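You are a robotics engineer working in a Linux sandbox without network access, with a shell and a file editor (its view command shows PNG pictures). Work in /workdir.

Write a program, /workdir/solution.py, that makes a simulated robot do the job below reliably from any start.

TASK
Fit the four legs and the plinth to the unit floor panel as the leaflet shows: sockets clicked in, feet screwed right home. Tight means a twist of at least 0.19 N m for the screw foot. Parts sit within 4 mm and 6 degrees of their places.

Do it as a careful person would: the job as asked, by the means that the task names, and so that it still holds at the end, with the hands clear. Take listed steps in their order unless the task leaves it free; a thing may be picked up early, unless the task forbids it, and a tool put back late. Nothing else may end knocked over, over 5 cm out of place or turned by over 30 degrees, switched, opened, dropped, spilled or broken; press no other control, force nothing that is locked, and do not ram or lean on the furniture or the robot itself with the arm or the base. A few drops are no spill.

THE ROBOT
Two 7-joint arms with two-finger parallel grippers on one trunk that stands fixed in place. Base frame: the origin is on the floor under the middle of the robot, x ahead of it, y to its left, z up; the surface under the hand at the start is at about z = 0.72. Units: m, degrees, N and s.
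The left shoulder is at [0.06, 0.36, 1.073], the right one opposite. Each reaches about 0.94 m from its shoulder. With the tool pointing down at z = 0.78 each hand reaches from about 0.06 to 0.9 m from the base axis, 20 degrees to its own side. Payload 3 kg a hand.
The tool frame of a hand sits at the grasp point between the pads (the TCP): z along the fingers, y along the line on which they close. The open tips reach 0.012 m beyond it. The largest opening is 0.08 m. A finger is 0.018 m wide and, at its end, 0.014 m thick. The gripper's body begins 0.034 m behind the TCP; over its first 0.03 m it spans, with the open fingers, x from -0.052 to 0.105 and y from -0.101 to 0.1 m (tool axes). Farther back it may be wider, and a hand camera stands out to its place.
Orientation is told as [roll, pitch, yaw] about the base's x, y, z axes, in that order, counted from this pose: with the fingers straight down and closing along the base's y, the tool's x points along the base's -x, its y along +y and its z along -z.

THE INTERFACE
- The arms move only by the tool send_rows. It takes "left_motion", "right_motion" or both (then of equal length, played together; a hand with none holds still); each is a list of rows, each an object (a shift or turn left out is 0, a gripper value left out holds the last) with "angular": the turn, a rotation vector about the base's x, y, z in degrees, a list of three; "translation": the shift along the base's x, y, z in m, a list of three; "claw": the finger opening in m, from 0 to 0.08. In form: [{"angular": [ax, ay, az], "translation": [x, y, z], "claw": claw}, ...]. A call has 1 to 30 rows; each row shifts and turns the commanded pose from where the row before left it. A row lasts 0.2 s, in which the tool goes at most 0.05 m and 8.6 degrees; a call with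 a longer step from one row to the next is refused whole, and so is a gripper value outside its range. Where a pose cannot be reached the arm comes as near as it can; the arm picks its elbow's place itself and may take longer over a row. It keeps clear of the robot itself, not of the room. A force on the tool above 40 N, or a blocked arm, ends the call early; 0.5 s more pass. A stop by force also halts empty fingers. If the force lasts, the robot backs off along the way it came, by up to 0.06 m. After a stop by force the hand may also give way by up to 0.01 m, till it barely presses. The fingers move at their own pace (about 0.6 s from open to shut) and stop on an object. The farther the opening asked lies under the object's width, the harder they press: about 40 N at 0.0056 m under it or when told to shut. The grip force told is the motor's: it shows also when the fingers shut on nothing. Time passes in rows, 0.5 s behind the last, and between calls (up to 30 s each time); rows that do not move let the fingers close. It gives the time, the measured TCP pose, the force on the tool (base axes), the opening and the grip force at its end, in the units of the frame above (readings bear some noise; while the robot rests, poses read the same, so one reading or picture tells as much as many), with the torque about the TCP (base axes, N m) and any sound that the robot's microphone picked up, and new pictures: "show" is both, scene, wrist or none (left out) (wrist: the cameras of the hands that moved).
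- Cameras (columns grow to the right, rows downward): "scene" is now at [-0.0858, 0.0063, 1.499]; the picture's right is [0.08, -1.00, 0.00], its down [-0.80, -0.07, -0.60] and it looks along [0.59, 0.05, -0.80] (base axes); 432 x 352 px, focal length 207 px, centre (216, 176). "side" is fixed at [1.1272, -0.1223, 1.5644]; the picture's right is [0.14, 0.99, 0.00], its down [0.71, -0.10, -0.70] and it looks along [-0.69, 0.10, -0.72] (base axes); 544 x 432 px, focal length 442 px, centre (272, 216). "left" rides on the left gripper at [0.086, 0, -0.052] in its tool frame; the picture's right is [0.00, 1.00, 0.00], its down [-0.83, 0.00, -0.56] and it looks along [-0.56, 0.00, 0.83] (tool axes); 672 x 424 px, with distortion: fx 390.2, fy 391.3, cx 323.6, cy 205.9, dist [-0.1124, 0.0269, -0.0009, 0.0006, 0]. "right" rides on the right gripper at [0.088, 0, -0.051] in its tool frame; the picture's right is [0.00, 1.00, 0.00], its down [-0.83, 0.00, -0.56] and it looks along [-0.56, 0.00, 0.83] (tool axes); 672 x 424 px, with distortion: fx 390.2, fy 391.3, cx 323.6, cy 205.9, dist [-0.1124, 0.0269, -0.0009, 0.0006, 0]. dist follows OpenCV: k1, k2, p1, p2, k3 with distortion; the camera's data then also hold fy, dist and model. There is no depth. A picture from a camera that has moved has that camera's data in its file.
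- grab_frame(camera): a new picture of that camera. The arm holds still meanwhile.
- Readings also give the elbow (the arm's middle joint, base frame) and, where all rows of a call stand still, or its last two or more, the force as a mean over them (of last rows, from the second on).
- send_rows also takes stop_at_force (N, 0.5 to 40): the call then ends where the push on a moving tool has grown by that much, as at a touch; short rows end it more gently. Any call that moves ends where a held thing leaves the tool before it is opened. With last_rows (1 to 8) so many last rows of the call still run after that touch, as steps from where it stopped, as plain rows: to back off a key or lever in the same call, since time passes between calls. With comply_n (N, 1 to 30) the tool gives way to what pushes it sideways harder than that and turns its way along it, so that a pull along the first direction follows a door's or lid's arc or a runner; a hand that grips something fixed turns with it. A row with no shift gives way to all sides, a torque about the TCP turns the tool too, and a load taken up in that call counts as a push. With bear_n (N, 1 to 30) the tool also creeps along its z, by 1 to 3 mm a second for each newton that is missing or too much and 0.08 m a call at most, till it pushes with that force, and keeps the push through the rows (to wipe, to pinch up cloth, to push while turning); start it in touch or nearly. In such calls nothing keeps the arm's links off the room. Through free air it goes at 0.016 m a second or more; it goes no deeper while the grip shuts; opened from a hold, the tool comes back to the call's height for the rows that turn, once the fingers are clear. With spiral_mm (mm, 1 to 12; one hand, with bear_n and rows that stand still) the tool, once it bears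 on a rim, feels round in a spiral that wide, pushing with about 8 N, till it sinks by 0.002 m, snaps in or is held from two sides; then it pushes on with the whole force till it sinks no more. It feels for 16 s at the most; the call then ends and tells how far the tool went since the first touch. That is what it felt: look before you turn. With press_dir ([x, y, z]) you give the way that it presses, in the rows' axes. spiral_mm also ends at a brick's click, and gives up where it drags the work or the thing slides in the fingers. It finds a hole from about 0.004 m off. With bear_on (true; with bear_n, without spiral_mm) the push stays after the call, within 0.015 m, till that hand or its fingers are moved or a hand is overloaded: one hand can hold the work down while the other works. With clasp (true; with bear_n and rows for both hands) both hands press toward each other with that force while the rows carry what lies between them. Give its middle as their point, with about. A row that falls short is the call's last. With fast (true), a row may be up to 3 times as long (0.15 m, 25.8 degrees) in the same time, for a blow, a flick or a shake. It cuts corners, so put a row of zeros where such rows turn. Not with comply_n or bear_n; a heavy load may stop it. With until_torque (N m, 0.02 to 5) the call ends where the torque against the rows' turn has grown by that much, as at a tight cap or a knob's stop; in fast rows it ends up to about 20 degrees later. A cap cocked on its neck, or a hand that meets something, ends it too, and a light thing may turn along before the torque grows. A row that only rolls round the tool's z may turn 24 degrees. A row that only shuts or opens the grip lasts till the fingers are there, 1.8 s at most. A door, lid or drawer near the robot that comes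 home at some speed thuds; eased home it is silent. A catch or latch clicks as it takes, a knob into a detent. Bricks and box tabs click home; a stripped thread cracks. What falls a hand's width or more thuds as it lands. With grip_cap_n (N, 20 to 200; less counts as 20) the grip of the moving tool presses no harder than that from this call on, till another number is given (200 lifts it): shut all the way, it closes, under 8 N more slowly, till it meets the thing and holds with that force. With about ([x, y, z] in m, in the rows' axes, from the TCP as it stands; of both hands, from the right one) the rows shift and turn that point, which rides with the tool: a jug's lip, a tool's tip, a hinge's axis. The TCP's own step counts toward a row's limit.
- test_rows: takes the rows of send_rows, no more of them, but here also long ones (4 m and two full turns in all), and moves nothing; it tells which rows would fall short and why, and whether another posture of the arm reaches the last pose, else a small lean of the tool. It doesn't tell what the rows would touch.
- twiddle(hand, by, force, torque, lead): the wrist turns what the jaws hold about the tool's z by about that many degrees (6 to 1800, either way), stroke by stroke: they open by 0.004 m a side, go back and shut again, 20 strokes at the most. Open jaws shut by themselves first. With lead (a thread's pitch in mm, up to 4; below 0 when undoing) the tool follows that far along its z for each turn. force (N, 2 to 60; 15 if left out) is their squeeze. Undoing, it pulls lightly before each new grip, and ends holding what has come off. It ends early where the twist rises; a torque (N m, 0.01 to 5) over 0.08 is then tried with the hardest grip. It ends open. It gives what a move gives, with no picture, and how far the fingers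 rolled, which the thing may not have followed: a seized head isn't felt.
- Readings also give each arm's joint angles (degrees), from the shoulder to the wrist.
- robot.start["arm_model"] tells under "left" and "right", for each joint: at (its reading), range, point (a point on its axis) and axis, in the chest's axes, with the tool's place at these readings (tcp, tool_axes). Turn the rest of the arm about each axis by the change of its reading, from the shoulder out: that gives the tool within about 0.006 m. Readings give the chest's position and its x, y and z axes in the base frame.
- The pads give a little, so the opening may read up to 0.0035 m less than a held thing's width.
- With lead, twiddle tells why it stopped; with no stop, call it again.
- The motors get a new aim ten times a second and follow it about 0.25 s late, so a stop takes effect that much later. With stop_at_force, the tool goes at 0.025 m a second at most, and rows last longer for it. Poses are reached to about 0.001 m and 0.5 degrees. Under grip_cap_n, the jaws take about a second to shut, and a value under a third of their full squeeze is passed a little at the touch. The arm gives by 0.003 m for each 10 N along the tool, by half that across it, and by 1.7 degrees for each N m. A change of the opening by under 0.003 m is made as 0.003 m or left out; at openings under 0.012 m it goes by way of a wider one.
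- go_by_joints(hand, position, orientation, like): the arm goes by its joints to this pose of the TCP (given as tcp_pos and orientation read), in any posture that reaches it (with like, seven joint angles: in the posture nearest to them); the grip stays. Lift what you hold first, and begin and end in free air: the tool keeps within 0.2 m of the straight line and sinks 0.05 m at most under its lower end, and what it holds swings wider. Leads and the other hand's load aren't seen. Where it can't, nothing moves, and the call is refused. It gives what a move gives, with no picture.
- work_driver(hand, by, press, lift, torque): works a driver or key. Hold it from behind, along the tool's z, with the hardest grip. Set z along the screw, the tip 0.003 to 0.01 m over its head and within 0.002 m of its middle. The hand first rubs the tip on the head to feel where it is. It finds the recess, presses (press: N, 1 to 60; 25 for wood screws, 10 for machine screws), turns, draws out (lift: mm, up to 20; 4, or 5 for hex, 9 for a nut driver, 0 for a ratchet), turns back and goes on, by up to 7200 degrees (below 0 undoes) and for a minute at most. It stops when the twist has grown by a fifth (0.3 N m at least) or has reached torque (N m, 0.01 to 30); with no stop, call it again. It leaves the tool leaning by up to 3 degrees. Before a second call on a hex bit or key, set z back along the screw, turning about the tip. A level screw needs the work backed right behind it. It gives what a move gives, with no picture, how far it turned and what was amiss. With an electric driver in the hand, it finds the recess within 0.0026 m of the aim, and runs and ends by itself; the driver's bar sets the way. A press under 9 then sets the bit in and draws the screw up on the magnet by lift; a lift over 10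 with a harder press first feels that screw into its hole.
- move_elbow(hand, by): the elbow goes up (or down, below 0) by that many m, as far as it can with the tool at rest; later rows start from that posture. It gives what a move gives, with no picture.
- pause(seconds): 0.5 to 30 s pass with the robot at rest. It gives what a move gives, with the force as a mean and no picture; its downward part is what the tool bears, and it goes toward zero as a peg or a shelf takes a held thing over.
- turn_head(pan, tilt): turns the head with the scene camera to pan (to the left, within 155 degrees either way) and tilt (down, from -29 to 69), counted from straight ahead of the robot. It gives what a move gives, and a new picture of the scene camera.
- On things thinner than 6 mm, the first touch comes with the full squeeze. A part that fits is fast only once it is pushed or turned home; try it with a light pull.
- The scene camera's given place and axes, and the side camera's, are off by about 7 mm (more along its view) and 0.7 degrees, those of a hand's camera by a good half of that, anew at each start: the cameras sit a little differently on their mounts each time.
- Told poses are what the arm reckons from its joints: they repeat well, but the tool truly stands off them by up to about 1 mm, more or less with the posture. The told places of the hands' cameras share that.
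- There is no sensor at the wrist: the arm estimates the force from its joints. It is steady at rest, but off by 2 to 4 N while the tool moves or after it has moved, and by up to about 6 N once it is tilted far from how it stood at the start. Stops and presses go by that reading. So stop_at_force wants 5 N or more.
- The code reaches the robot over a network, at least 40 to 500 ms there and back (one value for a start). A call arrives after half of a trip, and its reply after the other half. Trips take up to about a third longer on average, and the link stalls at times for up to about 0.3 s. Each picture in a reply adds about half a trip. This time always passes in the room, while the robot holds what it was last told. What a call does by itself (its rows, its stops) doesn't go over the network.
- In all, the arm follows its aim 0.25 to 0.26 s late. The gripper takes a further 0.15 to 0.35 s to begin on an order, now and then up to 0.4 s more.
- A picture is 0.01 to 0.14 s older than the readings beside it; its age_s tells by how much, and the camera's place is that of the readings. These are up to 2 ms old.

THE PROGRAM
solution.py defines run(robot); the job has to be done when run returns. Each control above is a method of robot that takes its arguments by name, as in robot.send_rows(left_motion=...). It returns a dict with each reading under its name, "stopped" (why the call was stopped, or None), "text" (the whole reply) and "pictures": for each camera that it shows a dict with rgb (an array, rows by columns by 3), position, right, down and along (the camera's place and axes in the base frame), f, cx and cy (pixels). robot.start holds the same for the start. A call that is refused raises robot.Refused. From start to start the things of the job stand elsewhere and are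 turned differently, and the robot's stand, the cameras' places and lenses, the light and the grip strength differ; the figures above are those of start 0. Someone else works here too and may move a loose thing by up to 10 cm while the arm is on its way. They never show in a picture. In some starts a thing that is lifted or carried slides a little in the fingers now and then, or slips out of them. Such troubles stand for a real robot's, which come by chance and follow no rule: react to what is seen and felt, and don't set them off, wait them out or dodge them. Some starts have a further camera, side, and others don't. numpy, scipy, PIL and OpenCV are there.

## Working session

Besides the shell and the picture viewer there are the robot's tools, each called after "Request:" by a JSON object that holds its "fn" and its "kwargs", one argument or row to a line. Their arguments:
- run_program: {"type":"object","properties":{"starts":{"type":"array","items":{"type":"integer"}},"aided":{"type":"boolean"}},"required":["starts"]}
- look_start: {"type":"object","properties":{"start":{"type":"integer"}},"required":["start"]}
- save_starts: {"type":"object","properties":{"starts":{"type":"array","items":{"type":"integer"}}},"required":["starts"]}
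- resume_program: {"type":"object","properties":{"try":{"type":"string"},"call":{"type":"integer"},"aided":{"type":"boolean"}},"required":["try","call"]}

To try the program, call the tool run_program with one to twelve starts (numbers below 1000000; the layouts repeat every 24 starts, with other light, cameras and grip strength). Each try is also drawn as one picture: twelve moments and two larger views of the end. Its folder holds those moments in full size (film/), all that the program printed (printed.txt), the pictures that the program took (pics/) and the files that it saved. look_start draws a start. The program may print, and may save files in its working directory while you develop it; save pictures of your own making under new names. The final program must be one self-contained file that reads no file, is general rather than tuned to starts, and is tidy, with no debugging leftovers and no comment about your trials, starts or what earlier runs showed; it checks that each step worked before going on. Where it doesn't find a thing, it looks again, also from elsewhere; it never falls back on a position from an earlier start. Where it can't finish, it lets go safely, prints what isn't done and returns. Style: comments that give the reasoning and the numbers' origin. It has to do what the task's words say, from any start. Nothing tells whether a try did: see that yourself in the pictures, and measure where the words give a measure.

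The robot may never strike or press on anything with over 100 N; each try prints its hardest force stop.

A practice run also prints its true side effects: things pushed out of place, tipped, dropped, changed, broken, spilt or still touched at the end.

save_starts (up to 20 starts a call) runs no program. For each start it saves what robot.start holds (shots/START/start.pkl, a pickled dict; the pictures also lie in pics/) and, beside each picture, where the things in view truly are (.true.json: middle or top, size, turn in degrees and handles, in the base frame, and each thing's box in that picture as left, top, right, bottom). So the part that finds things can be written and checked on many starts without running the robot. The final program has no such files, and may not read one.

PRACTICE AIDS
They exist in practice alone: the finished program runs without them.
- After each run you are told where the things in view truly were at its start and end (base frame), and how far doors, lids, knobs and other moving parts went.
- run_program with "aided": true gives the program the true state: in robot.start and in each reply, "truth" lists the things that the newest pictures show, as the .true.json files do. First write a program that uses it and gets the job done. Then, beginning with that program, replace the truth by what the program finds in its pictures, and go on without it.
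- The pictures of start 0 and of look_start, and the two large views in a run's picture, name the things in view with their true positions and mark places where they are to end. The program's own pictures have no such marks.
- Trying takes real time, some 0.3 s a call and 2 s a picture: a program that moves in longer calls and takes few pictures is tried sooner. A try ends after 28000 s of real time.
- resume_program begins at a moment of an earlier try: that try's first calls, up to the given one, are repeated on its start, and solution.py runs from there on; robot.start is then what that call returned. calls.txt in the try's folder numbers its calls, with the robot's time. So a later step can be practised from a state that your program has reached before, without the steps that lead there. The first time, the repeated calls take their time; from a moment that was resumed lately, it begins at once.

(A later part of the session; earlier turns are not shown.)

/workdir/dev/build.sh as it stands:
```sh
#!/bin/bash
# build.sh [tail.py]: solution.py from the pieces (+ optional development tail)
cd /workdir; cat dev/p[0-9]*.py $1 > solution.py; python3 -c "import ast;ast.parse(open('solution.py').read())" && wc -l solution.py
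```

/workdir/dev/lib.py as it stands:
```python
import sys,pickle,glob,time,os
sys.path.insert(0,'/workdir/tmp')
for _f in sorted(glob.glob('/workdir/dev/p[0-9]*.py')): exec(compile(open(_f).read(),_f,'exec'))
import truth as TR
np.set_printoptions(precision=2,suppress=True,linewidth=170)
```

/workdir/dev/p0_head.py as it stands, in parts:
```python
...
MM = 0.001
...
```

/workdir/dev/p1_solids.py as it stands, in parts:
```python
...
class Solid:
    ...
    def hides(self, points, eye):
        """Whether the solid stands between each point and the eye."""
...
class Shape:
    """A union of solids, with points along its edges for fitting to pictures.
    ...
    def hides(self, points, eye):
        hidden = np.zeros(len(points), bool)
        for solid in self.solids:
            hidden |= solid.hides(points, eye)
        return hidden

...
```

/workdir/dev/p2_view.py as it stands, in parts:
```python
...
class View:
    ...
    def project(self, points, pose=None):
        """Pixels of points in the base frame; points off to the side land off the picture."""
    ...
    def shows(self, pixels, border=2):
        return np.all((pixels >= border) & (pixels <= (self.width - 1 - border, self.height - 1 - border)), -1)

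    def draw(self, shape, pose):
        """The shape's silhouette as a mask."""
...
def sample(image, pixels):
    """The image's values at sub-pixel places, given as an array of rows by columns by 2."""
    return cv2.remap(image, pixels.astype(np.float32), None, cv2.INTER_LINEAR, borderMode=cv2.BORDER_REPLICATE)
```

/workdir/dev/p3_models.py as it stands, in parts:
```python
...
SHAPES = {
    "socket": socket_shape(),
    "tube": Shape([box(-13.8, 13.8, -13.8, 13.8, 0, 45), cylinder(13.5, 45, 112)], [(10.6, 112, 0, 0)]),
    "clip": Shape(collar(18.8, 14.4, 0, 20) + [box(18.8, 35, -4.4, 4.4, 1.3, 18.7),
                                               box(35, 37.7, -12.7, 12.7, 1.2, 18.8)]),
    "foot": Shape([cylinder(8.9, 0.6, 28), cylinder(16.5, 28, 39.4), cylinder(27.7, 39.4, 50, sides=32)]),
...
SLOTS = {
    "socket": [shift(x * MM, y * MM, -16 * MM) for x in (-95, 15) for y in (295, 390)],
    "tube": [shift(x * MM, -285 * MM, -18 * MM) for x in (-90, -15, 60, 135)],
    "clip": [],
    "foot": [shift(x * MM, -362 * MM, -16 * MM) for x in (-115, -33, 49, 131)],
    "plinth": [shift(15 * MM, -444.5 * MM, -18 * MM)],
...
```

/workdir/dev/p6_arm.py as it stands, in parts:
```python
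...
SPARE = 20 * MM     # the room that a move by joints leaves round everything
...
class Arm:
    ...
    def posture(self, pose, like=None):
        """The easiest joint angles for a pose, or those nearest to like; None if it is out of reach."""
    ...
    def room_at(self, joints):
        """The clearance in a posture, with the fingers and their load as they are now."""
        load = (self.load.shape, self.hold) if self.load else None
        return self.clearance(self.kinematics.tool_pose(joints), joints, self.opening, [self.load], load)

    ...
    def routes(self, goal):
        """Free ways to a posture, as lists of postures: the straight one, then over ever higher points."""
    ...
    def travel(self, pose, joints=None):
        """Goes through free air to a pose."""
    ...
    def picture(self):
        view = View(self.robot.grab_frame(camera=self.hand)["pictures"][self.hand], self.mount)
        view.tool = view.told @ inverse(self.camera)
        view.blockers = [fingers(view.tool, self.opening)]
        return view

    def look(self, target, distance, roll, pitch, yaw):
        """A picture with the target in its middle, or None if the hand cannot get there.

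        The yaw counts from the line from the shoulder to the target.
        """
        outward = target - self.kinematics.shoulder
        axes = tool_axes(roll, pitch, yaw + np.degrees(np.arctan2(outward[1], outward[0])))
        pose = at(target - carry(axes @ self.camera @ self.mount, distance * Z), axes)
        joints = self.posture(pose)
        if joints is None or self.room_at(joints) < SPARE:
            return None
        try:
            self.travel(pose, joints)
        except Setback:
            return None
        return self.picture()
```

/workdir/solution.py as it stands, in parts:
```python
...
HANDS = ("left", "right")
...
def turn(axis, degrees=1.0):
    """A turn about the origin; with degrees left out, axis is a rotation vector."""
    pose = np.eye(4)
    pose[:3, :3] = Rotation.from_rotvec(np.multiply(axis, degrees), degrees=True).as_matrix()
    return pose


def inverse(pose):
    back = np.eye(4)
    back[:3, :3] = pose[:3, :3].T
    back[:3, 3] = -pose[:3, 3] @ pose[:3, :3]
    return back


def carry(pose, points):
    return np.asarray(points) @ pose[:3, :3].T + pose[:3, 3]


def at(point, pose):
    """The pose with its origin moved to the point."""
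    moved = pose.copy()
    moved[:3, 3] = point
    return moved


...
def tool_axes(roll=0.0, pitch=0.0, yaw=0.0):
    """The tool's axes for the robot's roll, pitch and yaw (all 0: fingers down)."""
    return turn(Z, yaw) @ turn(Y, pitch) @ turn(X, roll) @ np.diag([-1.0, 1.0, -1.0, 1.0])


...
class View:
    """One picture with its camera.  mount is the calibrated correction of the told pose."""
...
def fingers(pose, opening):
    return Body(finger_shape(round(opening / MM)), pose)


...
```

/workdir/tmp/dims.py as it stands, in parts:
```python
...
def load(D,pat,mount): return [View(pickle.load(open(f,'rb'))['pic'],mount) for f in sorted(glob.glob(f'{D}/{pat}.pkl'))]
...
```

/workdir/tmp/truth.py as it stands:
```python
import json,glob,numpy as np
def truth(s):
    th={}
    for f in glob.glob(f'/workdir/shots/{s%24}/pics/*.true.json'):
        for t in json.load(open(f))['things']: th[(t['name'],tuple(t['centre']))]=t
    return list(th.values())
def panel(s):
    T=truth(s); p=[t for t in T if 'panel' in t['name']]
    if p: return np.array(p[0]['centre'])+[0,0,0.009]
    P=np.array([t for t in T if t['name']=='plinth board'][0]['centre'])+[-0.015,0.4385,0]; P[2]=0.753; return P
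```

Request:
{"fn": "run_program", "kwargs": {
  "starts": [1,2,3,5,6,7,8,9,11,12,13,16],
  "aided": true
}}

```text
start 1: the program crashed; ended at 56 s after 36 calls; force stops 0; side effects: none; picture: runs/013_start1/film.png
truly, at the start (base frame, m): leg tube middle [0.583, -0.098, 0.791], turned -90.0 degrees; leg tube middle [0.658, -0.098, 0.791], turned -90.0 degrees; leg tube middle [0.733, -0.098, 0.791], turned -90.0 degrees; leg tube middle [0.528, -0.098, 0.791], turned -58.0 degrees; plinth clip middle [0.829, 0.638, 0.744], turned -167.0 degrees; plinth clip middle [0.839, 0.449, 0.745], turned -91.0 degrees; plinth board middle [0.688, -0.252, 0.804], turned -90.0 degrees; leg socket middle [0.549, 0.637, 0.748], turned -127.0 degrees; screw foot middle [0.511, -0.195, 0.76], turned -176.0 degrees; leg socket middle [0.578, 0.482, 0.757], turned -90.0 degrees; screw foot middle [0.64, -0.175, 0.762], turned -90.0 degrees; leg socket middle [0.688, 0.577, 0.757], turned -90.0 degrees; screw foot middle [0.722, -0.175, 0.762], turned -90.0 degrees; leg socket middle [0.688, 0.482, 0.757], turned -90.0 degrees; screw foot middle [0.804, -0.175, 0.762], turned -90.0 degrees; unit floor panel middle [0.673, 0.187, 0.744], turned -90.0 degrees
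truly, at the end (base frame, m): leg tube middle [0.583, -0.098, 0.791], turned -90.0 degrees; leg tube middle [0.658, -0.098, 0.791], turned -90.0 degrees; leg tube middle [0.733, -0.098, 0.791], turned -90.0 degrees; leg tube middle [0.528, -0.098, 0.791], turned -58.0 degrees; plinth clip middle [0.829, 0.638, 0.744], turned -167.0 degrees; plinth clip middle [0.839, 0.449, 0.745], turned -91.0 degrees; plinth board middle [0.688, -0.252, 0.804], turned -90.0 degrees; leg socket middle [0.549, 0.637, 0.748], turned -127.0 degrees; screw foot middle [0.511, -0.195, 0.76], turned -176.0 degrees; leg socket middle [0.578, 0.482, 0.757], turned -90.0 degrees; screw foot middle [0.64, -0.175, 0.762], turned -90.0 degrees; leg socket middle [0.688, 0.577, 0.757], turned -90.0 degrees; screw foot middle [0.722, -0.175, 0.762], turned -90.0 degrees; leg socket middle [0.688, 0.482, 0.757], turned -90.0 degrees; screw foot middle [0.804, -0.175, 0.762], turned -90.0 degrees; unit floor panel middle [0.673, 0.187, 0.744], turned -90.0 degrees
truly, parts that move: vice handle turns from 0 (shut) to 5040 (open) degrees: 1440 at the start, 1440 to 1440 on the way, 1440 at the end
left ['s2', 's3']
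Traceback (most recent call last):
  File "solution.py", line 832, in run
    a.mount,a.bench=calibrate(vs,bench)
    ^^^^^^^^^^^^^^^
TypeError: cannot unpack non-iterable NoneType object

start 2: the program ran to its end; ended at 108 s after 66 calls; force stops 0; side effects: none; picture: runs/013_start2/film.png
truly, at the start (base frame, m): leg tube middle [0.492, -0.172, 0.791], turned 79.0 degrees; leg tube middle [0.608, -0.198, 0.791], turned -90.0 degrees; leg tube middle [0.683, -0.198, 0.791], turned -90.0 degrees; leg tube middle [0.871, -0.159, 0.734], turned 2.0 degrees; plinth clip middle [0.808, 0.482, 0.742], turned 153.0 degrees; plinth clip middle [0.773, 0.364, 0.745], turned -67.0 degrees; plinth board middle [0.638, -0.351, 0.804], turned -90.0 degrees; leg socket middle [0.528, 0.477, 0.757], turned -90.0 degrees; screw foot middle [0.508, -0.275, 0.762], turned -90.0 degrees; leg socket middle [0.528, 0.382, 0.757], turned -90.0 degrees; screw foot middle [0.59, -0.275, 0.762], turned -90.0 degrees; leg socket middle [0.638, 0.477, 0.757], turned -90.0 degrees; screw foot middle [0.672, -0.275, 0.762], turned -90.0 degrees; leg socket middle [0.638, 0.382, 0.757], turned -90.0 degrees; screw foot middle [0.763, -0.226, 0.758], turned 146.0 degrees; unit floor panel middle [0.623, 0.087, 0.744], turned -90.0 degrees
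truly, at the end (base frame, m): leg tube middle [0.492, -0.172, 0.791], turned 79.0 degrees; leg tube middle [0.608, -0.198, 0.791], turned -90.0 degrees; leg tube middle [0.683, -0.198, 0.791], turned -90.0 degrees; leg tube middle [0.871, -0.159, 0.734], turned 2.0 degrees; plinth clip middle [0.808, 0.482, 0.742], turned 153.0 degrees; plinth clip middle [0.773, 0.364, 0.745], turned -67.0 degrees; plinth board middle [0.638, -0.351, 0.804], turned -90.0 degrees; leg socket middle [0.528, 0.477, 0.757], turned -90.0 degrees; screw foot middle [0.508, -0.275, 0.762], turned -90.0 degrees; leg socket middle [0.528, 0.382, 0.757], turned -90.0 degrees; screw foot middle [0.59, -0.275, 0.762], turned -90.0 degrees; leg socket middle [0.638, 0.477, 0.757], turned -90.0 degrees; screw foot middle [0.672, -0.275, 0.762], turned -90.0 degrees; leg socket middle [0.638, 0.382, 0.757], turned -90.0 degrees; screw foot middle [0.763, -0.226, 0.758], turned 146.0 degrees
truly, parts that move: vice handle turns from 0 (shut) to 5040 (open) degrees: 1440 at the start, 1440 to 1440 on the way, 1440 at the end
real 87 cpu 4 2 True

start 3: the program ran to its end; ended at 107 s after 65 calls; force stops 0; side effects: none; picture: runs/013_start3/film.png
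truly, at the start (base frame, m): leg tube middle [0.316, -0.234, 0.791], turned 178.0 degrees; leg tube middle [0.458, -0.248, 0.791], turned -90.0 degrees; leg tube middle [0.533, -0.248, 0.791], turned -90.0 degrees; leg tube middle [0.608, -0.248, 0.791], turned -90.0 degrees; plinth clip middle [0.619, 0.501, 0.74], turned -23.0 degrees; plinth clip middle [0.649, 0.371, 0.745], turned 32.0 degrees; plinth board middle [0.488, -0.401, 0.804], turned -90.0 degrees; leg socket middle [0.328, 0.493, 0.748], turned 152.0 degrees; screw foot middle [0.315, -0.291, 0.76], turned -90.0 degrees; leg socket middle [0.378, 0.332, 0.757], turned -90.0 degrees; screw foot middle [0.44, -0.325, 0.762], turned -90.0 degrees; leg socket middle [0.498, 0.509, 0.74], turned -92.0 degrees; screw foot middle [0.522, -0.325, 0.762], turned -90.0 degrees; leg socket middle [0.488, 0.332, 0.757], turned -90.0 degrees; screw foot middle [0.604, -0.325, 0.762], turned -90.0 degrees; unit legs leaflet middle [0.803, 0.017, 0.853], turned -91.0 degrees
truly, at the end (base frame, m): leg tube middle [0.316, -0.234, 0.791], turned 178.0 degrees; leg tube middle [0.458, -0.248, 0.791], turned -90.0 degrees; leg tube middle [0.533, -0.248, 0.791], turned -90.0 degrees; leg tube middle [0.608, -0.248, 0.791], turned -90.0 degrees; plinth clip middle [0.619, 0.501, 0.74], turned -23.0 degrees; plinth clip middle [0.649, 0.371, 0.745], turned 32.0 degrees; plinth board middle [0.488, -0.401, 0.804], turned -90.0 degrees; leg socket middle [0.328, 0.493, 0.748], turned 152.0 degrees; screw foot middle [0.315, -0.291, 0.76], turned -90.0 degrees; leg socket middle [0.378, 0.332, 0.757], turned -90.0 degrees; screw foot middle [0.44, -0.325, 0.762], turned -90.0 degrees; leg socket middle [0.498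, 0.509, 0.74], turned -92.0 degrees; screw foot middle [0.522, -0.325, 0.762], turned -90.0 degrees; leg socket middle [0.488, 0.332, 0.757], turned -90.0 degrees; screw foot middle [0.604, -0.325, 0.762], turned -90.0 degrees
truly, parts that move: vice handle turns from 0 (shut) to 5040 (open) degrees: 1440 at the start, 1440 to 1440 on the way, 1440 at the end
real 85 cpu 4 2 True

start 5: the program ran to its end; ended at 107 s after 66 calls; force stops 0; side effects: none; picture: runs/013_start5/film.png
truly, at the start (base frame, m): leg tube middle [0.482, -0.18, 0.791], turned 97.0 degrees; leg tube middle [0.608, -0.198, 0.791], turned -90.0 degrees; leg tube middle [0.683, -0.198, 0.791], turned -90.0 degrees; leg tube middle [0.758, -0.198, 0.791], turned -90.0 degrees; plinth clip middle [0.76, 0.507, 0.745], turned -135.0 degrees; plinth clip middle [0.763, 0.371, 0.745], turned 176.0 degrees; plinth board middle [0.638, -0.352, 0.804], turned -90.0 degrees; leg socket middle [0.463, 0.514, 0.749], turned -67.0 degrees; screw foot middle [0.485, -0.237, 0.76], turned -1.0 degrees; leg socket middle [0.528, 0.382, 0.757], turned -90.0 degrees; screw foot middle [0.59, -0.275, 0.762], turned -90.0 degrees; leg socket middle [0.606, 0.574, 0.745], turned -104.0 degrees; screw foot middle [0.672, -0.275, 0.762], turned -90.0 degrees; leg socket middle [0.638, 0.382, 0.757], turned -90.0 degrees; screw foot middle [0.754, -0.275, 0.762], turned -90.0 degrees; unit floor panel middle [0.623, 0.087, 0.744], turned -90.0 degrees
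truly, at the end (base frame, m): leg tube middle [0.482, -0.18, 0.791], turned 97.0 degrees; leg tube middle [0.608, -0.198, 0.791], turned -90.0 degrees; leg tube middle [0.683, -0.198, 0.791], turned -90.0 degrees; leg tube middle [0.758, -0.198, 0.791], turned -90.0 degrees; plinth clip middle [0.76, 0.507, 0.745], turned -135.0 degrees; plinth clip middle [0.763, 0.371, 0.745], turned 176.0 degrees; plinth board middle [0.638, -0.352, 0.804], turned -90.0 degrees; leg socket middle [0.463, 0.514, 0.749], turned -67.0 degrees; screw foot middle [0.485, -0.237, 0.76], turned -1.0 degrees; leg socket middle [0.528, 0.382, 0.757], turned -90.0 degrees; screw foot middle [0.59, -0.275, 0.762], turned -90.0 degrees; leg socket middle [0.606, 0.574, 0.745], turned -104.0 degrees; screw foot middle [0.672, -0.275, 0.762], turned -90.0 degrees; leg socket middle [0.638, 0.382, 0.757], turned -90.0 degrees; screw foot middle [0.754, -0.275, 0.762], turned -90.0 degrees
truly, parts that move: vice handle turns from 0 (shut) to 5040 (open) degrees: 1440 at the start, 1440 to 1440 on the way, 1440 at the end
real 87 cpu 5 2 True

start 6: the program crashed; ended at 54 s after 32 calls; force stops 0; side effects: none; picture: runs/013_start6/film.png
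truly, at the start (base frame, m): leg tube middle [0.633, -0.148, 0.791], turned -90.0 degrees; leg tube middle [0.708, -0.148, 0.791], turned -90.0 degrees; leg tube middle [0.783, -0.148, 0.791], turned -90.0 degrees; leg tube middle [0.858, -0.148, 0.791], turned -90.0 degrees; plinth clip middle [0.817, 0.571, 0.745], turned 18.0 degrees; plinth clip middle [0.84, 0.422, 0.745], turned -26.0 degrees; plinth board middle [0.738, -0.302, 0.804], turned -90.0 degrees; leg socket middle [0.628, 0.527, 0.757], turned -90.0 degrees; screw foot middle [0.608, -0.225, 0.762], turned -90.0 degrees; leg socket middle [0.628, 0.432, 0.757], turned -90.0 degrees; screw foot middle [0.562, -0.148, 0.76], turned -68.0 degrees; leg socket middle [0.727, 0.609, 0.74], turned 92.0 degrees; screw foot middle [0.772, -0.225, 0.762], turned -90.0 degrees; leg socket middle [0.738, 0.432, 0.757], turned -90.0 degrees; screw foot middle [0.89, -0.226, 0.761], turned -6.0 degrees; unit floor panel middle [0.723, 0.137, 0.744], turned -90.0 degrees
truly, at the end (base frame, m): leg tube middle [0.633, -0.148, 0.791], turned -90.0 degrees; leg tube middle [0.708, -0.148, 0.791], turned -90.0 degrees; leg tube middle [0.783, -0.148, 0.791], turned -90.0 degrees; leg tube middle [0.858, -0.148, 0.791], turned -90.0 degrees; plinth clip middle [0.817, 0.571, 0.745], turned 18.0 degrees; plinth clip middle [0.84, 0.422, 0.745], turned -26.0 degrees; plinth board middle [0.738, -0.302, 0.804], turned -90.0 degrees; leg socket middle [0.628, 0.527, 0.757], turned -90.0 degrees; screw foot middle [0.608, -0.225, 0.762], turned -90.0 degrees; leg socket middle [0.628, 0.432, 0.757], turned -90.0 degrees; screw foot middle [0.562, -0.148, 0.76], turned -68.0 degrees; leg socket middle [0.727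, 0.609, 0.74], turned 92.0 degrees; screw foot middle [0.772, -0.225, 0.762], turned -90.0 degrees; leg socket middle [0.738, 0.432, 0.757], turned -90.0 degrees; screw foot middle [0.89, -0.226, 0.761], turned -6.0 degrees; unit floor panel middle [0.723, 0.137, 0.744], turned -90.0 degrees
left ['s1', 's2', 's3', 's6']
Traceback (most recent call last):
  File "solution.py", line 832, in run
    a.mount,a.bench=calibrate(vs,bench)
    ^^^^^^^^^^^^^^^
TypeError: cannot unpack non-iterable NoneType object

start 7: the program ran to its end; ended at 101 s after 66 calls; force stops 0; side effects: none; picture: runs/013_start7/film.png
truly, at the start (base frame, m): leg tube middle [0.433, -0.098, 0.791], turned -90.0 degrees; leg tube middle [0.508, -0.098, 0.791], turned -90.0 degrees; leg tube middle [0.376, -0.088, 0.791], turned 117.0 degrees; leg tube middle [0.79, -0.047, 0.734], turned 100.0 degrees; plinth clip middle [0.675, 0.575, 0.745], turned 136.0 degrees; plinth clip middle [0.679, 0.499, 0.745], turned -85.0 degrees; plinth board middle [0.538, -0.252, 0.804], turned -90.0 degrees; leg socket middle [0.39, 0.675, 0.745], turned 104.0 degrees; screw foot middle [0.408, -0.175, 0.762], turned -90.0 degrees; leg socket middle [0.428, 0.482, 0.757], turned -90.0 degrees; screw foot middle [0.49, -0.175, 0.762], turned -90.0 degrees; leg socket middle [0.538, 0.577, 0.757], turned -90.0 degrees; screw foot middle [0.582, -0.096, 0.76], turned 157.0 degrees; leg socket middle [0.538, 0.482, 0.757], turned -90.0 degrees; screw foot middle [0.654, -0.175, 0.762], turned -90.0 degrees; unit floor panel middle [0.523, 0.187, 0.744], turned -90.0 degrees
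truly, at the end (base frame, m): leg tube middle [0.433, -0.098, 0.791], turned -90.0 degrees; leg tube middle [0.508, -0.098, 0.791], turned -90.0 degrees; leg tube middle [0.376, -0.088, 0.791], turned 117.0 degrees; leg tube middle [0.79, -0.047, 0.734], turned 100.0 degrees; plinth clip middle [0.675, 0.575, 0.745], turned 136.0 degrees; plinth clip middle [0.679, 0.499, 0.745], turned -85.0 degrees; plinth board middle [0.538, -0.252, 0.804], turned -90.0 degrees; leg socket middle [0.39, 0.675, 0.745], turned 104.0 degrees; screw foot middle [0.408, -0.175, 0.762], turned -90.0 degrees; leg socket middle [0.428, 0.482, 0.757], turned -90.0 degrees; screw foot middle [0.49, -0.175, 0.762], turned -90.0 degrees; leg socket middle [0.538, 0.577, 0.757], turned -90.0 degrees; screw foot middle [0.582, -0.096, 0.76], turned 157.0 degrees; leg socket middle [0.538, 0.482, 0.757], turned -90.0 degrees; screw foot middle [0.654, -0.175, 0.762], turned -90.0 degrees
truly, parts that move: vice handle turns from 0 (shut) to 5040 (open) degrees: 1440 at the start, 1440 to 1440 on the way, 1440 at the end
real 83 cpu 5 2 True

start 8: the program ran to its end; ended at 105 s after 65 calls; force stops 0; side effects: none; picture: runs/013_start8/film.png
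truly, at the start (base frame, m): leg tube middle [0.463, -0.209, 0.791], turned -89.0 degrees; leg tube middle [0.879, -0.178, 0.734], turned 84.0 degrees; leg tube middle [0.683, -0.198, 0.791], turned -90.0 degrees; leg tube middle [0.758, -0.198, 0.791], turned -90.0 degrees; plinth clip middle [0.789, 0.49, 0.745], turned -129.0 degrees; plinth clip middle [0.725, 0.368, 0.745], turned 64.0 degrees; plinth board middle [0.638, -0.352, 0.804], turned -90.0 degrees; leg socket middle [0.523, 0.567, 0.745], turned 98.0 degrees; screw foot middle [0.471, -0.278, 0.761], turned 92.0 degrees; leg socket middle [0.528, 0.382, 0.757], turned -90.0 degrees; screw foot middle [0.59, -0.275, 0.762], turned -90.0 degrees; leg socket middle [0.682, 0.531, 0.75], turned 13.0 degrees; screw foot middle [0.672, -0.275, 0.762], turned -90.0 degrees; leg socket middle [0.638, 0.382, 0.757], turned -90.0 degrees; screw foot middle [0.754, -0.275, 0.762], turned -90.0 degrees; unit floor panel middle [0.623, 0.087, 0.744], turned -90.0 degrees
truly, at the end (base frame, m): leg tube middle [0.463, -0.209, 0.791], turned -89.0 degrees; leg tube middle [0.879, -0.178, 0.734], turned 84.0 degrees; leg tube middle [0.683, -0.198, 0.791], turned -90.0 degrees; leg tube middle [0.758, -0.198, 0.791], turned -90.0 degrees; plinth clip middle [0.789, 0.49, 0.745], turned -129.0 degrees; plinth clip middle [0.725, 0.368, 0.745], turned 64.0 degrees; plinth board middle [0.638, -0.352, 0.804], turned -90.0 degrees; leg socket middle [0.523, 0.567, 0.745], turned 98.0 degrees; screw foot middle [0.471, -0.278, 0.761], turned 92.0 degrees; leg socket middle [0.528, 0.382, 0.757], turned -90.0 degrees; screw foot middle [0.59, -0.275, 0.762], turned -90.0 degrees; leg socket middle [0.682, 0.531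, 0.75], turned 13.0 degrees; screw foot middle [0.672, -0.275, 0.762], turned -90.0 degrees; leg socket middle [0.638, 0.382, 0.757], turned -90.0 degrees; screw foot middle [0.754, -0.275, 0.762], turned -90.0 degrees
truly, parts that move: vice handle turns from 0 (shut) to 5040 (open) degrees: 1440 at the start, 1440 to 1440 on the way, 1440 at the end
real 86 cpu 5 2 True

start 9: the program ran to its end; ended at 93 s after 57 calls; force stops 0; side effects: none; picture: runs/013_start9/film.png
truly, at the start (base frame, m): leg tube middle [0.533, -0.098, 0.791], turned -90.0 degrees; leg tube middle [0.608, -0.098, 0.791], turned -90.0 degrees; leg tube middle [0.683, -0.098, 0.791], turned -90.0 degrees; leg tube middle [0.873, -0.061, 0.734], turned -139.0 degrees; plinth clip middle [0.804, 0.632, 0.738], turned -41.0 degrees; plinth clip middle [0.752, 0.498, 0.745], turned -93.0 degrees; plinth board middle [0.638, -0.252, 0.804], turned -90.0 degrees; leg socket middle [0.528, 0.577, 0.757], turned -90.0 degrees; screw foot middle [0.462, -0.128, 0.76], turned -48.0 degrees; leg socket middle [0.528, 0.482, 0.757], turned -90.0 degrees; screw foot middle [0.59, -0.175, 0.762], turned -90.0 degrees; leg socket middle [0.708, 0.593, 0.755], turned 153.0 degrees; screw foot middle [0.672, -0.175, 0.762], turned -90.0 degrees; leg socket middle [0.638, 0.482, 0.757], turned -90.0 degrees; screw foot middle [0.754, -0.175, 0.762], turned -90.0 degrees; unit floor panel middle [0.623, 0.187, 0.744], turned -90.0 degrees
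truly, at the end (base frame, m): leg tube middle [0.533, -0.098, 0.791], turned -90.0 degrees; leg tube middle [0.608, -0.098, 0.791], turned -90.0 degrees; leg tube middle [0.683, -0.098, 0.791], turned -90.0 degrees; leg tube middle [0.873, -0.061, 0.734], turned -139.0 degrees; plinth clip middle [0.804, 0.632, 0.738], turned -41.0 degrees; plinth clip middle [0.752, 0.498, 0.745], turned -93.0 degrees; plinth board middle [0.638, -0.252, 0.804], turned -90.0 degrees; leg socket middle [0.528, 0.577, 0.757], turned -90.0 degrees; screw foot middle [0.462, -0.128, 0.76], turned -48.0 degrees; leg socket middle [0.528, 0.482, 0.757], turned -90.0 degrees; screw foot middle [0.59, -0.175, 0.762], turned -90.0 degrees; leg socket middle [0.708, 0.593, 0.755], turned 153.0 degrees; screw foot middle [0.672, -0.175, 0.762], turned -90.0 degrees; leg socket middle [0.638, 0.482, 0.757], turned -90.0 degrees; screw foot middle [0.754, -0.175, 0.762], turned -90.0 degrees
truly, parts that move: vice handle turns from 0 (shut) to 5040 (open) degrees: 1440 at the start, 1440 to 1440 on the way, 1440 at the end
left ['s2']
right ['c0', 'c6', 's2']
real 76 cpu 4 2 True

start 11: the program ran to its end; ended at 97 s after 63 calls; force stops 0; side effects: none; picture: runs/013_start11/film.png
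truly, at the start (base frame, m): leg tube middle [0.333, -0.198, 0.791], turned -90.0 degrees; leg tube middle [0.408, -0.198, 0.791], turned -90.0 degrees; leg tube middle [0.483, -0.198, 0.791], turned -90.0 degrees; leg tube middle [0.691, -0.261, 0.734], turned -168.0 degrees; plinth clip middle [0.595, 0.487, 0.745], turned 46.0 degrees; plinth clip middle [0.591, 0.405, 0.745], turned -13.0 degrees; plinth board middle [0.438, -0.351, 0.804], turned -90.0 degrees; leg socket middle [0.328, 0.477, 0.757], turned -90.0 degrees; screw foot middle [0.308, -0.275, 0.762], turned -90.0 degrees; leg socket middle [0.328, 0.382, 0.757], turned -90.0 degrees; screw foot middle [0.39, -0.275, 0.762], turned -90.0 degrees; leg socket middle [0.421, 0.547, 0.748], turned 179.0 degrees; screw foot middle [0.472, -0.275, 0.762], turned -90.0 degrees; leg socket middle [0.438, 0.382, 0.757], turned -90.0 degrees; screw foot middle [0.554, -0.275, 0.762], turned -90.0 degrees; unit legs leaflet middle [0.764, 0.089, 0.853], turned -102.0 degrees
truly, at the end (base frame, m): leg tube middle [0.333, -0.198, 0.791], turned -90.0 degrees; leg tube middle [0.408, -0.198, 0.791], turned -90.0 degrees; leg tube middle [0.483, -0.198, 0.791], turned -90.0 degrees; leg tube middle [0.691, -0.261, 0.734], turned -168.0 degrees; plinth clip middle [0.595, 0.487, 0.745], turned 46.0 degrees; plinth clip middle [0.591, 0.405, 0.745], turned -13.0 degrees; plinth board middle [0.438, -0.351, 0.804], turned -90.0 degrees; leg socket middle [0.328, 0.477, 0.757], turned -90.0 degrees; screw foot middle [0.308, -0.275, 0.762], turned -90.0 degrees; leg socket middle [0.328, 0.382, 0.757], turned -90.0 degrees; screw foot middle [0.39, -0.275, 0.762], turned -90.0 degrees; leg socket middle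 [0.421, 0.547, 0.748], turned 179.0 degrees; screw foot middle [0.472, -0.275, 0.762], turned -90.0 degrees; leg socket middle [0.438, 0.382, 0.757], turned -90.0 degrees; screw foot middle [0.554, -0.275, 0.762], turned -90.0 degrees
truly, parts that move: vice handle turns from 0 (shut) to 5040 (open) degrees: 1440 at the start, 1440 to 1440 on the way, 1440 at the end
left ['c1']
real 83 cpu 5 2 True

start 12: the program ran to its end; ended at 92 s after 65 calls; force stops 0; side effects: none; picture: runs/013_start12/film.png
truly, at the start (base frame, m): leg tube middle [0.483, -0.198, 0.791], turned -90.0 degrees; leg tube middle [0.409, -0.209, 0.791], turned 22.0 degrees; leg tube middle [0.633, -0.198, 0.791], turned -90.0 degrees; leg tube middle [0.852, -0.125, 0.734], turned -95.0 degrees; plinth clip middle [0.696, 0.478, 0.745], turned -90.0 degrees; plinth clip middle [0.692, 0.404, 0.745], turned -90.0 degrees; plinth board middle [0.588, -0.351, 0.804], turned -90.0 degrees; leg socket middle [0.478, 0.477, 0.757], turned -90.0 degrees; screw foot middle [0.458, -0.275, 0.762], turned -90.0 degrees; leg socket middle [0.478, 0.382, 0.757], turned -90.0 degrees; screw foot middle [0.54, -0.275, 0.762], turned -90.0 degrees; leg socket middle [0.624, 0.559, 0.74], turned -98.0 degrees; screw foot middle [0.622, -0.275, 0.762], turned -90.0 degrees; leg socket middle [0.588, 0.382, 0.757], turned -90.0 degrees; screw foot middle [0.826, -0.225, 0.745], turned -130.0 degrees; unit floor panel middle [0.573, 0.087, 0.744], turned -90.0 degrees
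truly, at the end (base frame, m): leg tube middle [0.483, -0.198, 0.791], turned -90.0 degrees; leg tube middle [0.409, -0.209, 0.791], turned 22.0 degrees; leg tube middle [0.633, -0.198, 0.791], turned -90.0 degrees; leg tube middle [0.852, -0.125, 0.734], turned -95.0 degrees; plinth clip middle [0.696, 0.478, 0.745], turned -90.0 degrees; plinth clip middle [0.692, 0.404, 0.745], turned -90.0 degrees; plinth board middle [0.588, -0.351, 0.804], turned -90.0 degrees; leg socket middle [0.478, 0.477, 0.757], turned -90.0 degrees; screw foot middle [0.458, -0.275, 0.762], turned -90.0 degrees; leg socket middle [0.478, 0.382, 0.757], turned -90.0 degrees; screw foot middle [0.54, -0.275, 0.762], turned -90.0 degrees; leg socket middle [0.624, 0.559, 0.74], turned -98.0 degrees; screw foot middle [0.622, -0.275, 0.762], turned -90.0 degrees; leg socket middle [0.588, 0.382, 0.757], turned -90.0 degrees; screw foot middle [0.826, -0.225, 0.745], turned -130.0 degrees
truly, parts that move: vice handle turns from 0 (shut) to 5040 (open) degrees: 1440 at the start, 1440 to 1440 on the way, 1440 at the end
real 80 cpu 5 2 True

start 13: the program ran to its end; ended at 96 s after 66 calls; force stops 0; side effects: none; picture: runs/013_start13/film.png
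truly, at the start (base frame, m): leg tube middle [0.533, -0.198, 0.791], turned -90.0 degrees; leg tube middle [0.608, -0.198, 0.791], turned -90.0 degrees; leg tube middle [0.48, -0.205, 0.791], turned 72.0 degrees; leg tube middle [0.758, -0.198, 0.791], turned -90.0 degrees; plinth clip middle [0.802, 0.479, 0.744], turned 150.0 degrees; plinth clip middle [0.716, 0.451, 0.745], turned 19.0 degrees; plinth board middle [0.638, -0.352, 0.804], turned -90.0 degrees; leg socket middle [0.522, 0.539, 0.748], turned 126.0 degrees; screw foot middle [0.508, -0.275, 0.762], turned -90.0 degrees; leg socket middle [0.528, 0.382, 0.757], turned -90.0 degrees; screw foot middle [0.59, -0.275, 0.762], turned -90.0 degrees; leg socket middle [0.617, 0.58, 0.745], turned 119.0 degrees; screw foot middle [0.672, -0.275, 0.762], turned -90.0 degrees; leg socket middle [0.638, 0.382, 0.757], turned -90.0 degrees; screw foot middle [0.682, -0.193, 0.76], turned -77.0 degrees; unit floor panel middle [0.623, 0.087, 0.744], turned -90.0 degrees
truly, at the end (base frame, m): leg tube middle [0.533, -0.198, 0.791], turned -90.0 degrees; leg tube middle [0.608, -0.198, 0.791], turned -90.0 degrees; leg tube middle [0.48, -0.205, 0.791], turned 72.0 degrees; leg tube middle [0.758, -0.198, 0.791], turned -90.0 degrees; plinth clip middle [0.802, 0.479, 0.744], turned 150.0 degrees; plinth clip middle [0.716, 0.451, 0.745], turned 19.0 degrees; plinth board middle [0.638, -0.352, 0.804], turned -90.0 degrees; leg socket middle [0.522, 0.539, 0.748], turned 126.0 degrees; screw foot middle [0.508, -0.275, 0.762], turned -90.0 degrees; leg socket middle [0.528, 0.382, 0.757], turned -90.0 degrees; screw foot middle [0.59, -0.275, 0.762], turned -90.0 degrees; leg socket middle [0.617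, 0.58, 0.745], turned 119.0 degrees; screw foot middle [0.672, -0.275, 0.762], turned -90.0 degrees; leg socket middle [0.638, 0.382, 0.757], turned -90.0 degrees; screw foot middle [0.682, -0.193, 0.76], turned -77.0 degrees
truly, parts that move: vice handle turns from 0 (shut) to 5040 (open) degrees: 1440 at the start, 1440 to 1440 on the way, 1440 at the end
real 83 cpu 4 2 True

start 16: the program ran to its end; ended at 107 s after 65 calls; force stops 0; side effects: none; picture: runs/013_start16/film.png
truly, at the start (base frame, m): leg tube middle [0.433, -0.198, 0.791], turned -90.0 degrees; leg tube middle [0.383, -0.198, 0.791], turned 179.0 degrees; leg tube middle [0.583, -0.198, 0.791], turned -90.0 degrees; leg tube middle [0.658, -0.198, 0.791], turned -90.0 degrees; plinth clip middle [0.655, 0.469, 0.745], turned 79.0 degrees; plinth clip middle [0.653, 0.368, 0.745], turned 47.0 degrees; plinth board middle [0.538, -0.352, 0.804], turned -90.0 degrees; leg socket middle [0.374, 0.553, 0.749], turned 123.0 degrees; screw foot middle [0.408, -0.275, 0.762], turned -90.0 degrees; leg socket middle [0.428, 0.382, 0.757], turned -90.0 degrees; screw foot middle [0.49, -0.275, 0.762], turned -90.0 degrees; leg socket middle [0.538, 0.477, 0.757], turned -90.0 degrees; screw foot middle [0.572, -0.275, 0.762], turned -90.0 degrees; leg socket middle [0.538, 0.382, 0.757], turned -90.0 degrees; screw foot middle [0.724, -0.276, 0.739], turned -62.0 degrees; unit floor panel middle [0.523, 0.087, 0.744], turned -90.0 degrees
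truly, at the end (base frame, m): leg tube middle [0.433, -0.198, 0.791], turned -90.0 degrees; leg tube middle [0.383, -0.198, 0.791], turned 179.0 degrees; leg tube middle [0.583, -0.198, 0.791], turned -90.0 degrees; leg tube middle [0.658, -0.198, 0.791], turned -90.0 degrees; plinth clip middle [0.655, 0.469, 0.745], turned 79.0 degrees; plinth clip middle [0.653, 0.368, 0.745], turned 47.0 degrees; plinth board middle [0.538, -0.352, 0.804], turned -90.0 degrees; leg socket middle [0.374, 0.553, 0.749], turned 123.0 degrees; screw foot middle [0.408, -0.275, 0.762], turned -90.0 degrees; leg socket middle [0.428, 0.382, 0.757], turned -90.0 degrees; screw foot middle [0.49, -0.275, 0.762], turned -90.0 degrees; leg socket middle [0.538, 0.477, 0.757], turned -90.0 degrees; screw foot middle [0.572, -0.275, 0.762], turned -90.0 degrees; leg socket middle [0.538, 0.382, 0.757], turned -90.0 degrees; screw foot middle [0.724, -0.276, 0.739], turned -62.0 degrees
truly, parts that move: vice handle turns from 0 (shut) to 5040 (open) degrees: 1440 at the start, 1440 to 1440 on the way, 1440 at the end
real 86 cpu 5 2 True
```

```bash
cd /workdir; python3 - <<'E'
p=open('dev/p6_arm.py').read()
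i=p.index('    def look(')
p=p[:i]+'''    def look(self, target, distance, roll, pitch, yaw):
        """A picture with the target in its middle, or None if the hand cannot get there.

        The yaw counts from the line from the shoulder to the target.  Where that is too far, the hand
        leans outward along that line, which brings the wrist nearer.
        """
        outward = target - self.kinematics.shoulder
        bearing = turn(Z, np.degrees(np.arctan2(outward[1], outward[0])))
        for lean in (0, 10, 20, 30, -15):
            axes = bearing @ turn(Y, -lean) @ tool_axes(roll, pitch, yaw)
            pose = at(target - carry(axes @ self.camera @ self.mount, distance * Z), axes)
            joints = self.posture(pose)
            if joints is not None and self.room_at(joints) >= SPARE and next(self.routes(joints), None) is not None:
                self.travel(pose, joints)
                return self.picture()
        return None


'''
open('dev/p6_arm.py','w').write(p)
E
cat >> dev/lib.py <<'E'
def data(s,keep=None):
    f=sorted(glob.glob(f'/workdir/runs/01[234]_start{s}/data.pkl'))[-1]; d=pickle.load(open(f,'rb')); d['views']={}
    for h in HANDS:
        m,b,cam=d[h]; vs=[]
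        for i,pic in d['sur_'+h]:
            if keep and i not in keep: continue
            v=View(pic,m); v.tool=v.told@inverse(cam); v.blockers=[fingers(v.tool,0.08)]; v.i=i; vs.append(v)
        d['views'][h]=vs
    d['bench']=d['left'][1]
    return d
def mont(ims,cols,name,sc=1.0):
    ims=[cv2.resize(np.ascontiguousarray(i if i.ndim==3 else np.dstack([i]*3)),None,fx=sc,fy=sc,interpolation=cv2.INTER_AREA if sc<1 else cv2.INTER_CUBIC) for i in ims]
    while len(ims)%cols: ims.append(ims[0]*0)
    cv2.imwrite(name,np.vstack([np.hstack(ims[i:i+cols]) for i in range(0,len(ims),cols)])[...,::-1])
HAVE=(0,2,3,4,5,7,8,9,11,12,13,16)
E
cat > tmp/t2.py <<'E'
exec(open('/workdir/dev/lib.py').read())
d=data(8); mont([v.rgb for h in HANDS for v in d['views'][h]],4,'tmp/a.png',0.6)
E
python3 tmp/t2.py
```

```text
(no output)
```

View /workdir/tmp/a.png

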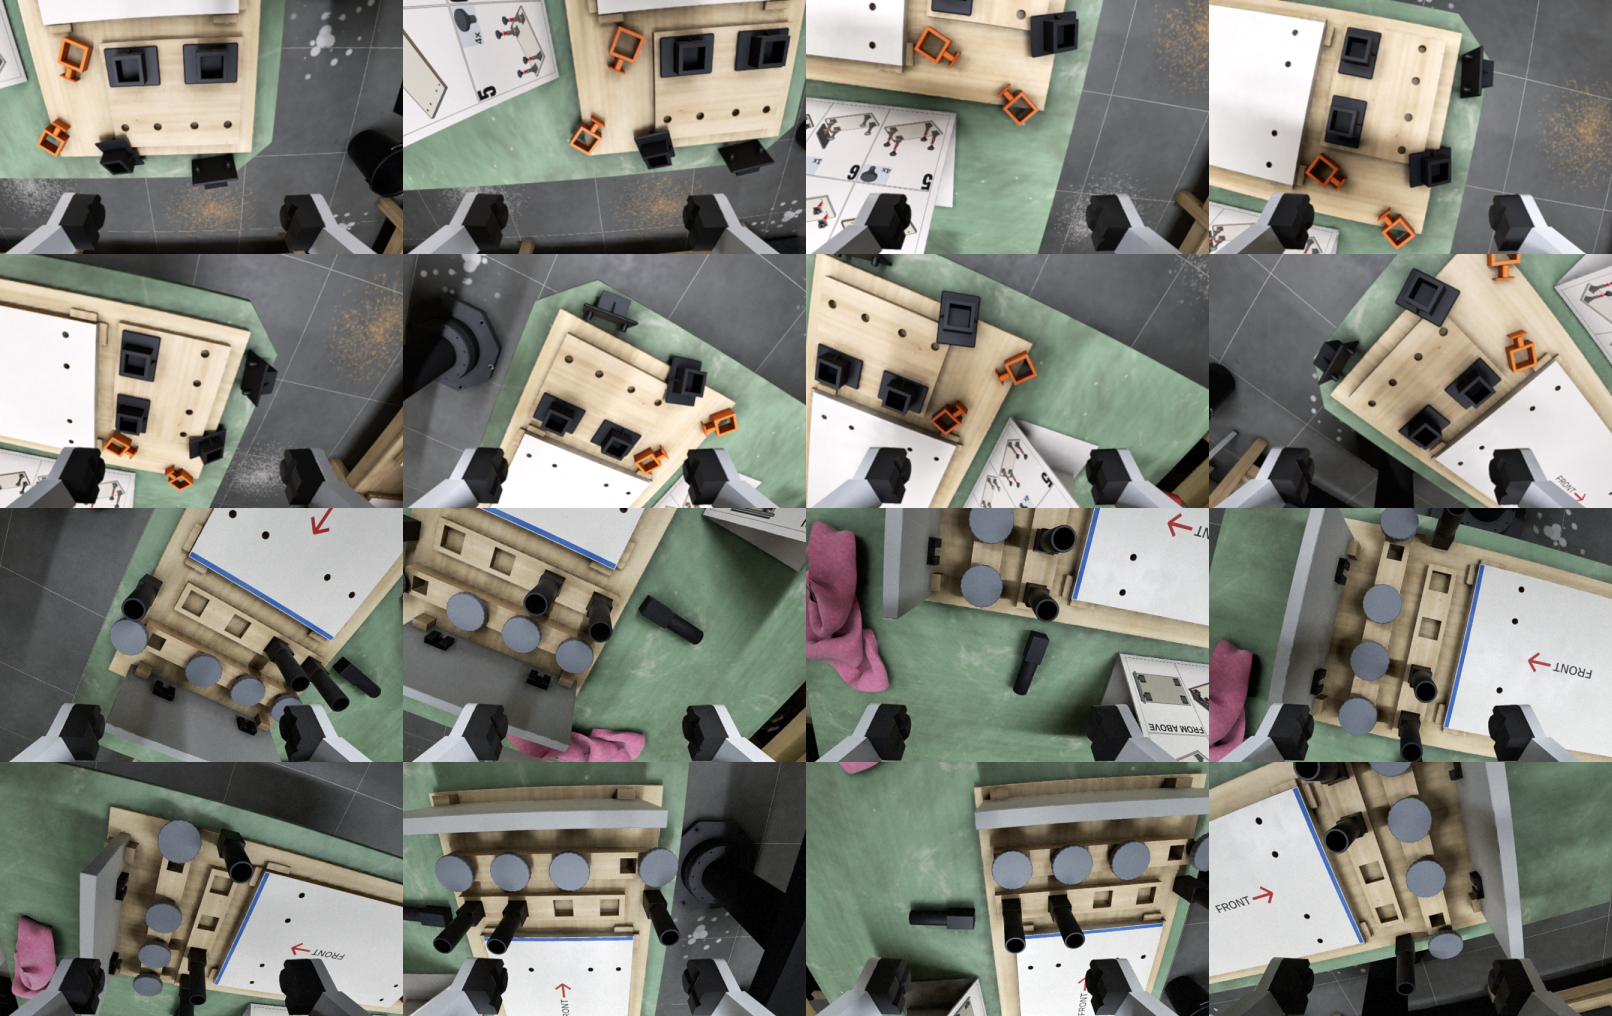

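```bash
cd /workdir; cat > tmp/t3.py <<'E'
exec(open('/workdir/dev/lib.py').read())
import collections
S=collections.defaultdict(list)
def feats(v):
    m=cv2.erode(v.draw(v.blockers[0].shape,v.tool),np.ones((13,13)))>0
    px=v.colours[m]; g=px.mean(1); sh=px[(g>np.percentile(g,50))&(px.max(1)<250)]
    wb=np.median(sh/sh.mean(1,keepdims=True),0)
    c=cv2.GaussianBlur(v.colours,(0,0),1)/wb; ref=np.percentile(c[...,1],90); c=c/ref
    l=np.log(c+0.06)
    return np.dstack([c.mean(2),l[...,0]-l[...,2],l[...,1]-(l[...,0]+l[...,2])/2]),wb,ref
for s in HAVE:
    d=data(s); T=TR.truth(s); B=d['bench']
    for h in HANDS:
        wbs=[]
        for v in d['views'][h]:
            F,wb,ref=feats(v); wbs.append([*wb,ref/100])
            def add(name,P):
                P=carry(B,np.array(P)*MM); u=v.project(P); k=v.shows(u,5)&~v.blockers[0].hides(P,v.eye)
                if k.any(): S[name].append(sample(F,u[k][None])[0])
            for kind in('socket','tube','foot'):
                for sl in SLOTS[kind]:
                    c=carry(B@sl,SHAPES[kind].centre)
                    if any(kind in t['name'] and np.linalg.norm(np.array(t['centre'])-c)<0.004 for t in T):
                        m=cv2.erode(v.draw(SHAPES[kind],B@sl) if kind!='foot' else v.draw(Shape([SHAPES[kind].solids[2]],spacing=.05),B@sl),np.ones((5,5)))>0
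                        m&=v.draw(v.blockers[0].shape,v.tool)==0
                        if m.sum()>50: S[kind].append(F[m][::40])
            for t in T:
                if 'clip' in t['name']:
                    u=v.project(np.array(t['centre']))
                    if v.shows(u,30):
                        w=F[int(u[1])-20:int(u[1])+20,int(u[0])-20:int(u[0])+20].reshape(-1,3); S['clipwin'].append(w[w[:,1]>np.percentile(w[:,1],70)][::20])
            add('panel',[(x,y,0) for x in(-80,0,80) for y in(-200,-120,140,210)])
            add('wood',[(x,y,-4) for x in(-40,) for y in range(270,420,20)]+[(x,-325,-18) for x in range(-100,150,25)])
            add('green',[(x,y,-33) for x in(-190,) for y in range(-400,400,50)]+[(x,y,-33) for x in(230,280) for y in(330,400,-400)])
            add('floor',[(x,560,-33) for x in range(-200,300,50)]+[(-260,y,-33) for y in range(-500,-200,50)])
            add('plinthtop',[(x,-444,120) for x in range(-120,150,30)])
            if carry(inverse(B),v.eye)[1]>-0.36: add('plinthface',[(x,-436,90) for x in range(-120,150,30)])
        if s in(2,5,8): print(s,h,np.mean(wbs,0),np.std(wbs,0))
for k,v in S.items():
    v=np.vstack(v); print(k.ljust(11),len(v),*[np.percentile(v[:,i],[3,15,50,85,97]) for i in range(3)])
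E
python3 tmp/t3.py
```

```text
2 left [1.09 1.   0.9  1.88] [0.01 0.   0.01 0.13]
2 right [1.06 1.   0.93 2.18] [0.02 0.   0.02 0.2 ]
5 left [1.04 0.99 0.97 1.88] [0.01 0.   0.02 0.19]
5 right [0.94 1.02 1.04 2.12] [0.01 0.   0.02 0.16]
8 left [0.98 0.99 1.03 2.3 ] [0.01 0.   0.01 0.1 ]
8 right [0.98 1.   1.02 2.03] [0.02 0.01 0.03 0.14]
socket      26009 [0.01 0.04 0.19 0.3  0.39] [-0.09 -0.04  0.01  0.14  0.29] [-0.04 -0.03 -0.02  0.    0.03]
clipwin     4296 [0.1  0.15 0.26 0.48 0.66] [0.93 1.21 1.55 1.77 1.92] [-0.29 -0.14  0.01  0.08  0.13]
panel       839 [0.65 0.97 1.03 1.14 1.22] [-0.08 -0.05 -0.    0.05  0.18] [-0.09 -0.01 -0.    0.01  0.01]
wood        1555 [0.09 0.45 0.72 0.93 1.  ] [-0.07  0.17  0.3   0.42  0.58] [-0.02  0.03  0.05  0.07  0.09]
green       1272 [0.16 0.5  0.63 0.74 0.81] [-0.05  0.02  0.05  0.09  0.14] [-0.01  0.13  0.15  0.17  0.18]
floor       895 [0.03 0.29 0.44 0.51 0.6 ] [-0.    0.02  0.06  0.11  0.18] [-0.01  0.01  0.01  0.02  0.03]
tube        16079 [0.   0.02 0.09 0.2  0.38] [-0.05 -0.    0.17  0.38  0.5 ] [-0.04 -0.02  0.01  0.04  0.07]
foot        19434 [0.29 0.51 0.6  0.71 0.77] [-0.13 -0.11 -0.07 -0.03  0.11] [-0.03 -0.02 -0.01 -0.01  0.01]
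plinthtop   500 [0.57 0.71 0.85 0.94 0.97] [-0.09 -0.06 -0.01  0.01  0.03] [-0.01 -0.01  0.    0.01  0.01]
plinthface  322 [0.31 0.36 0.48 0.55 0.59] [0.03 0.05 0.1  0.15 0.21] [0.01 0.01 0.02 0.03 0.04]
```

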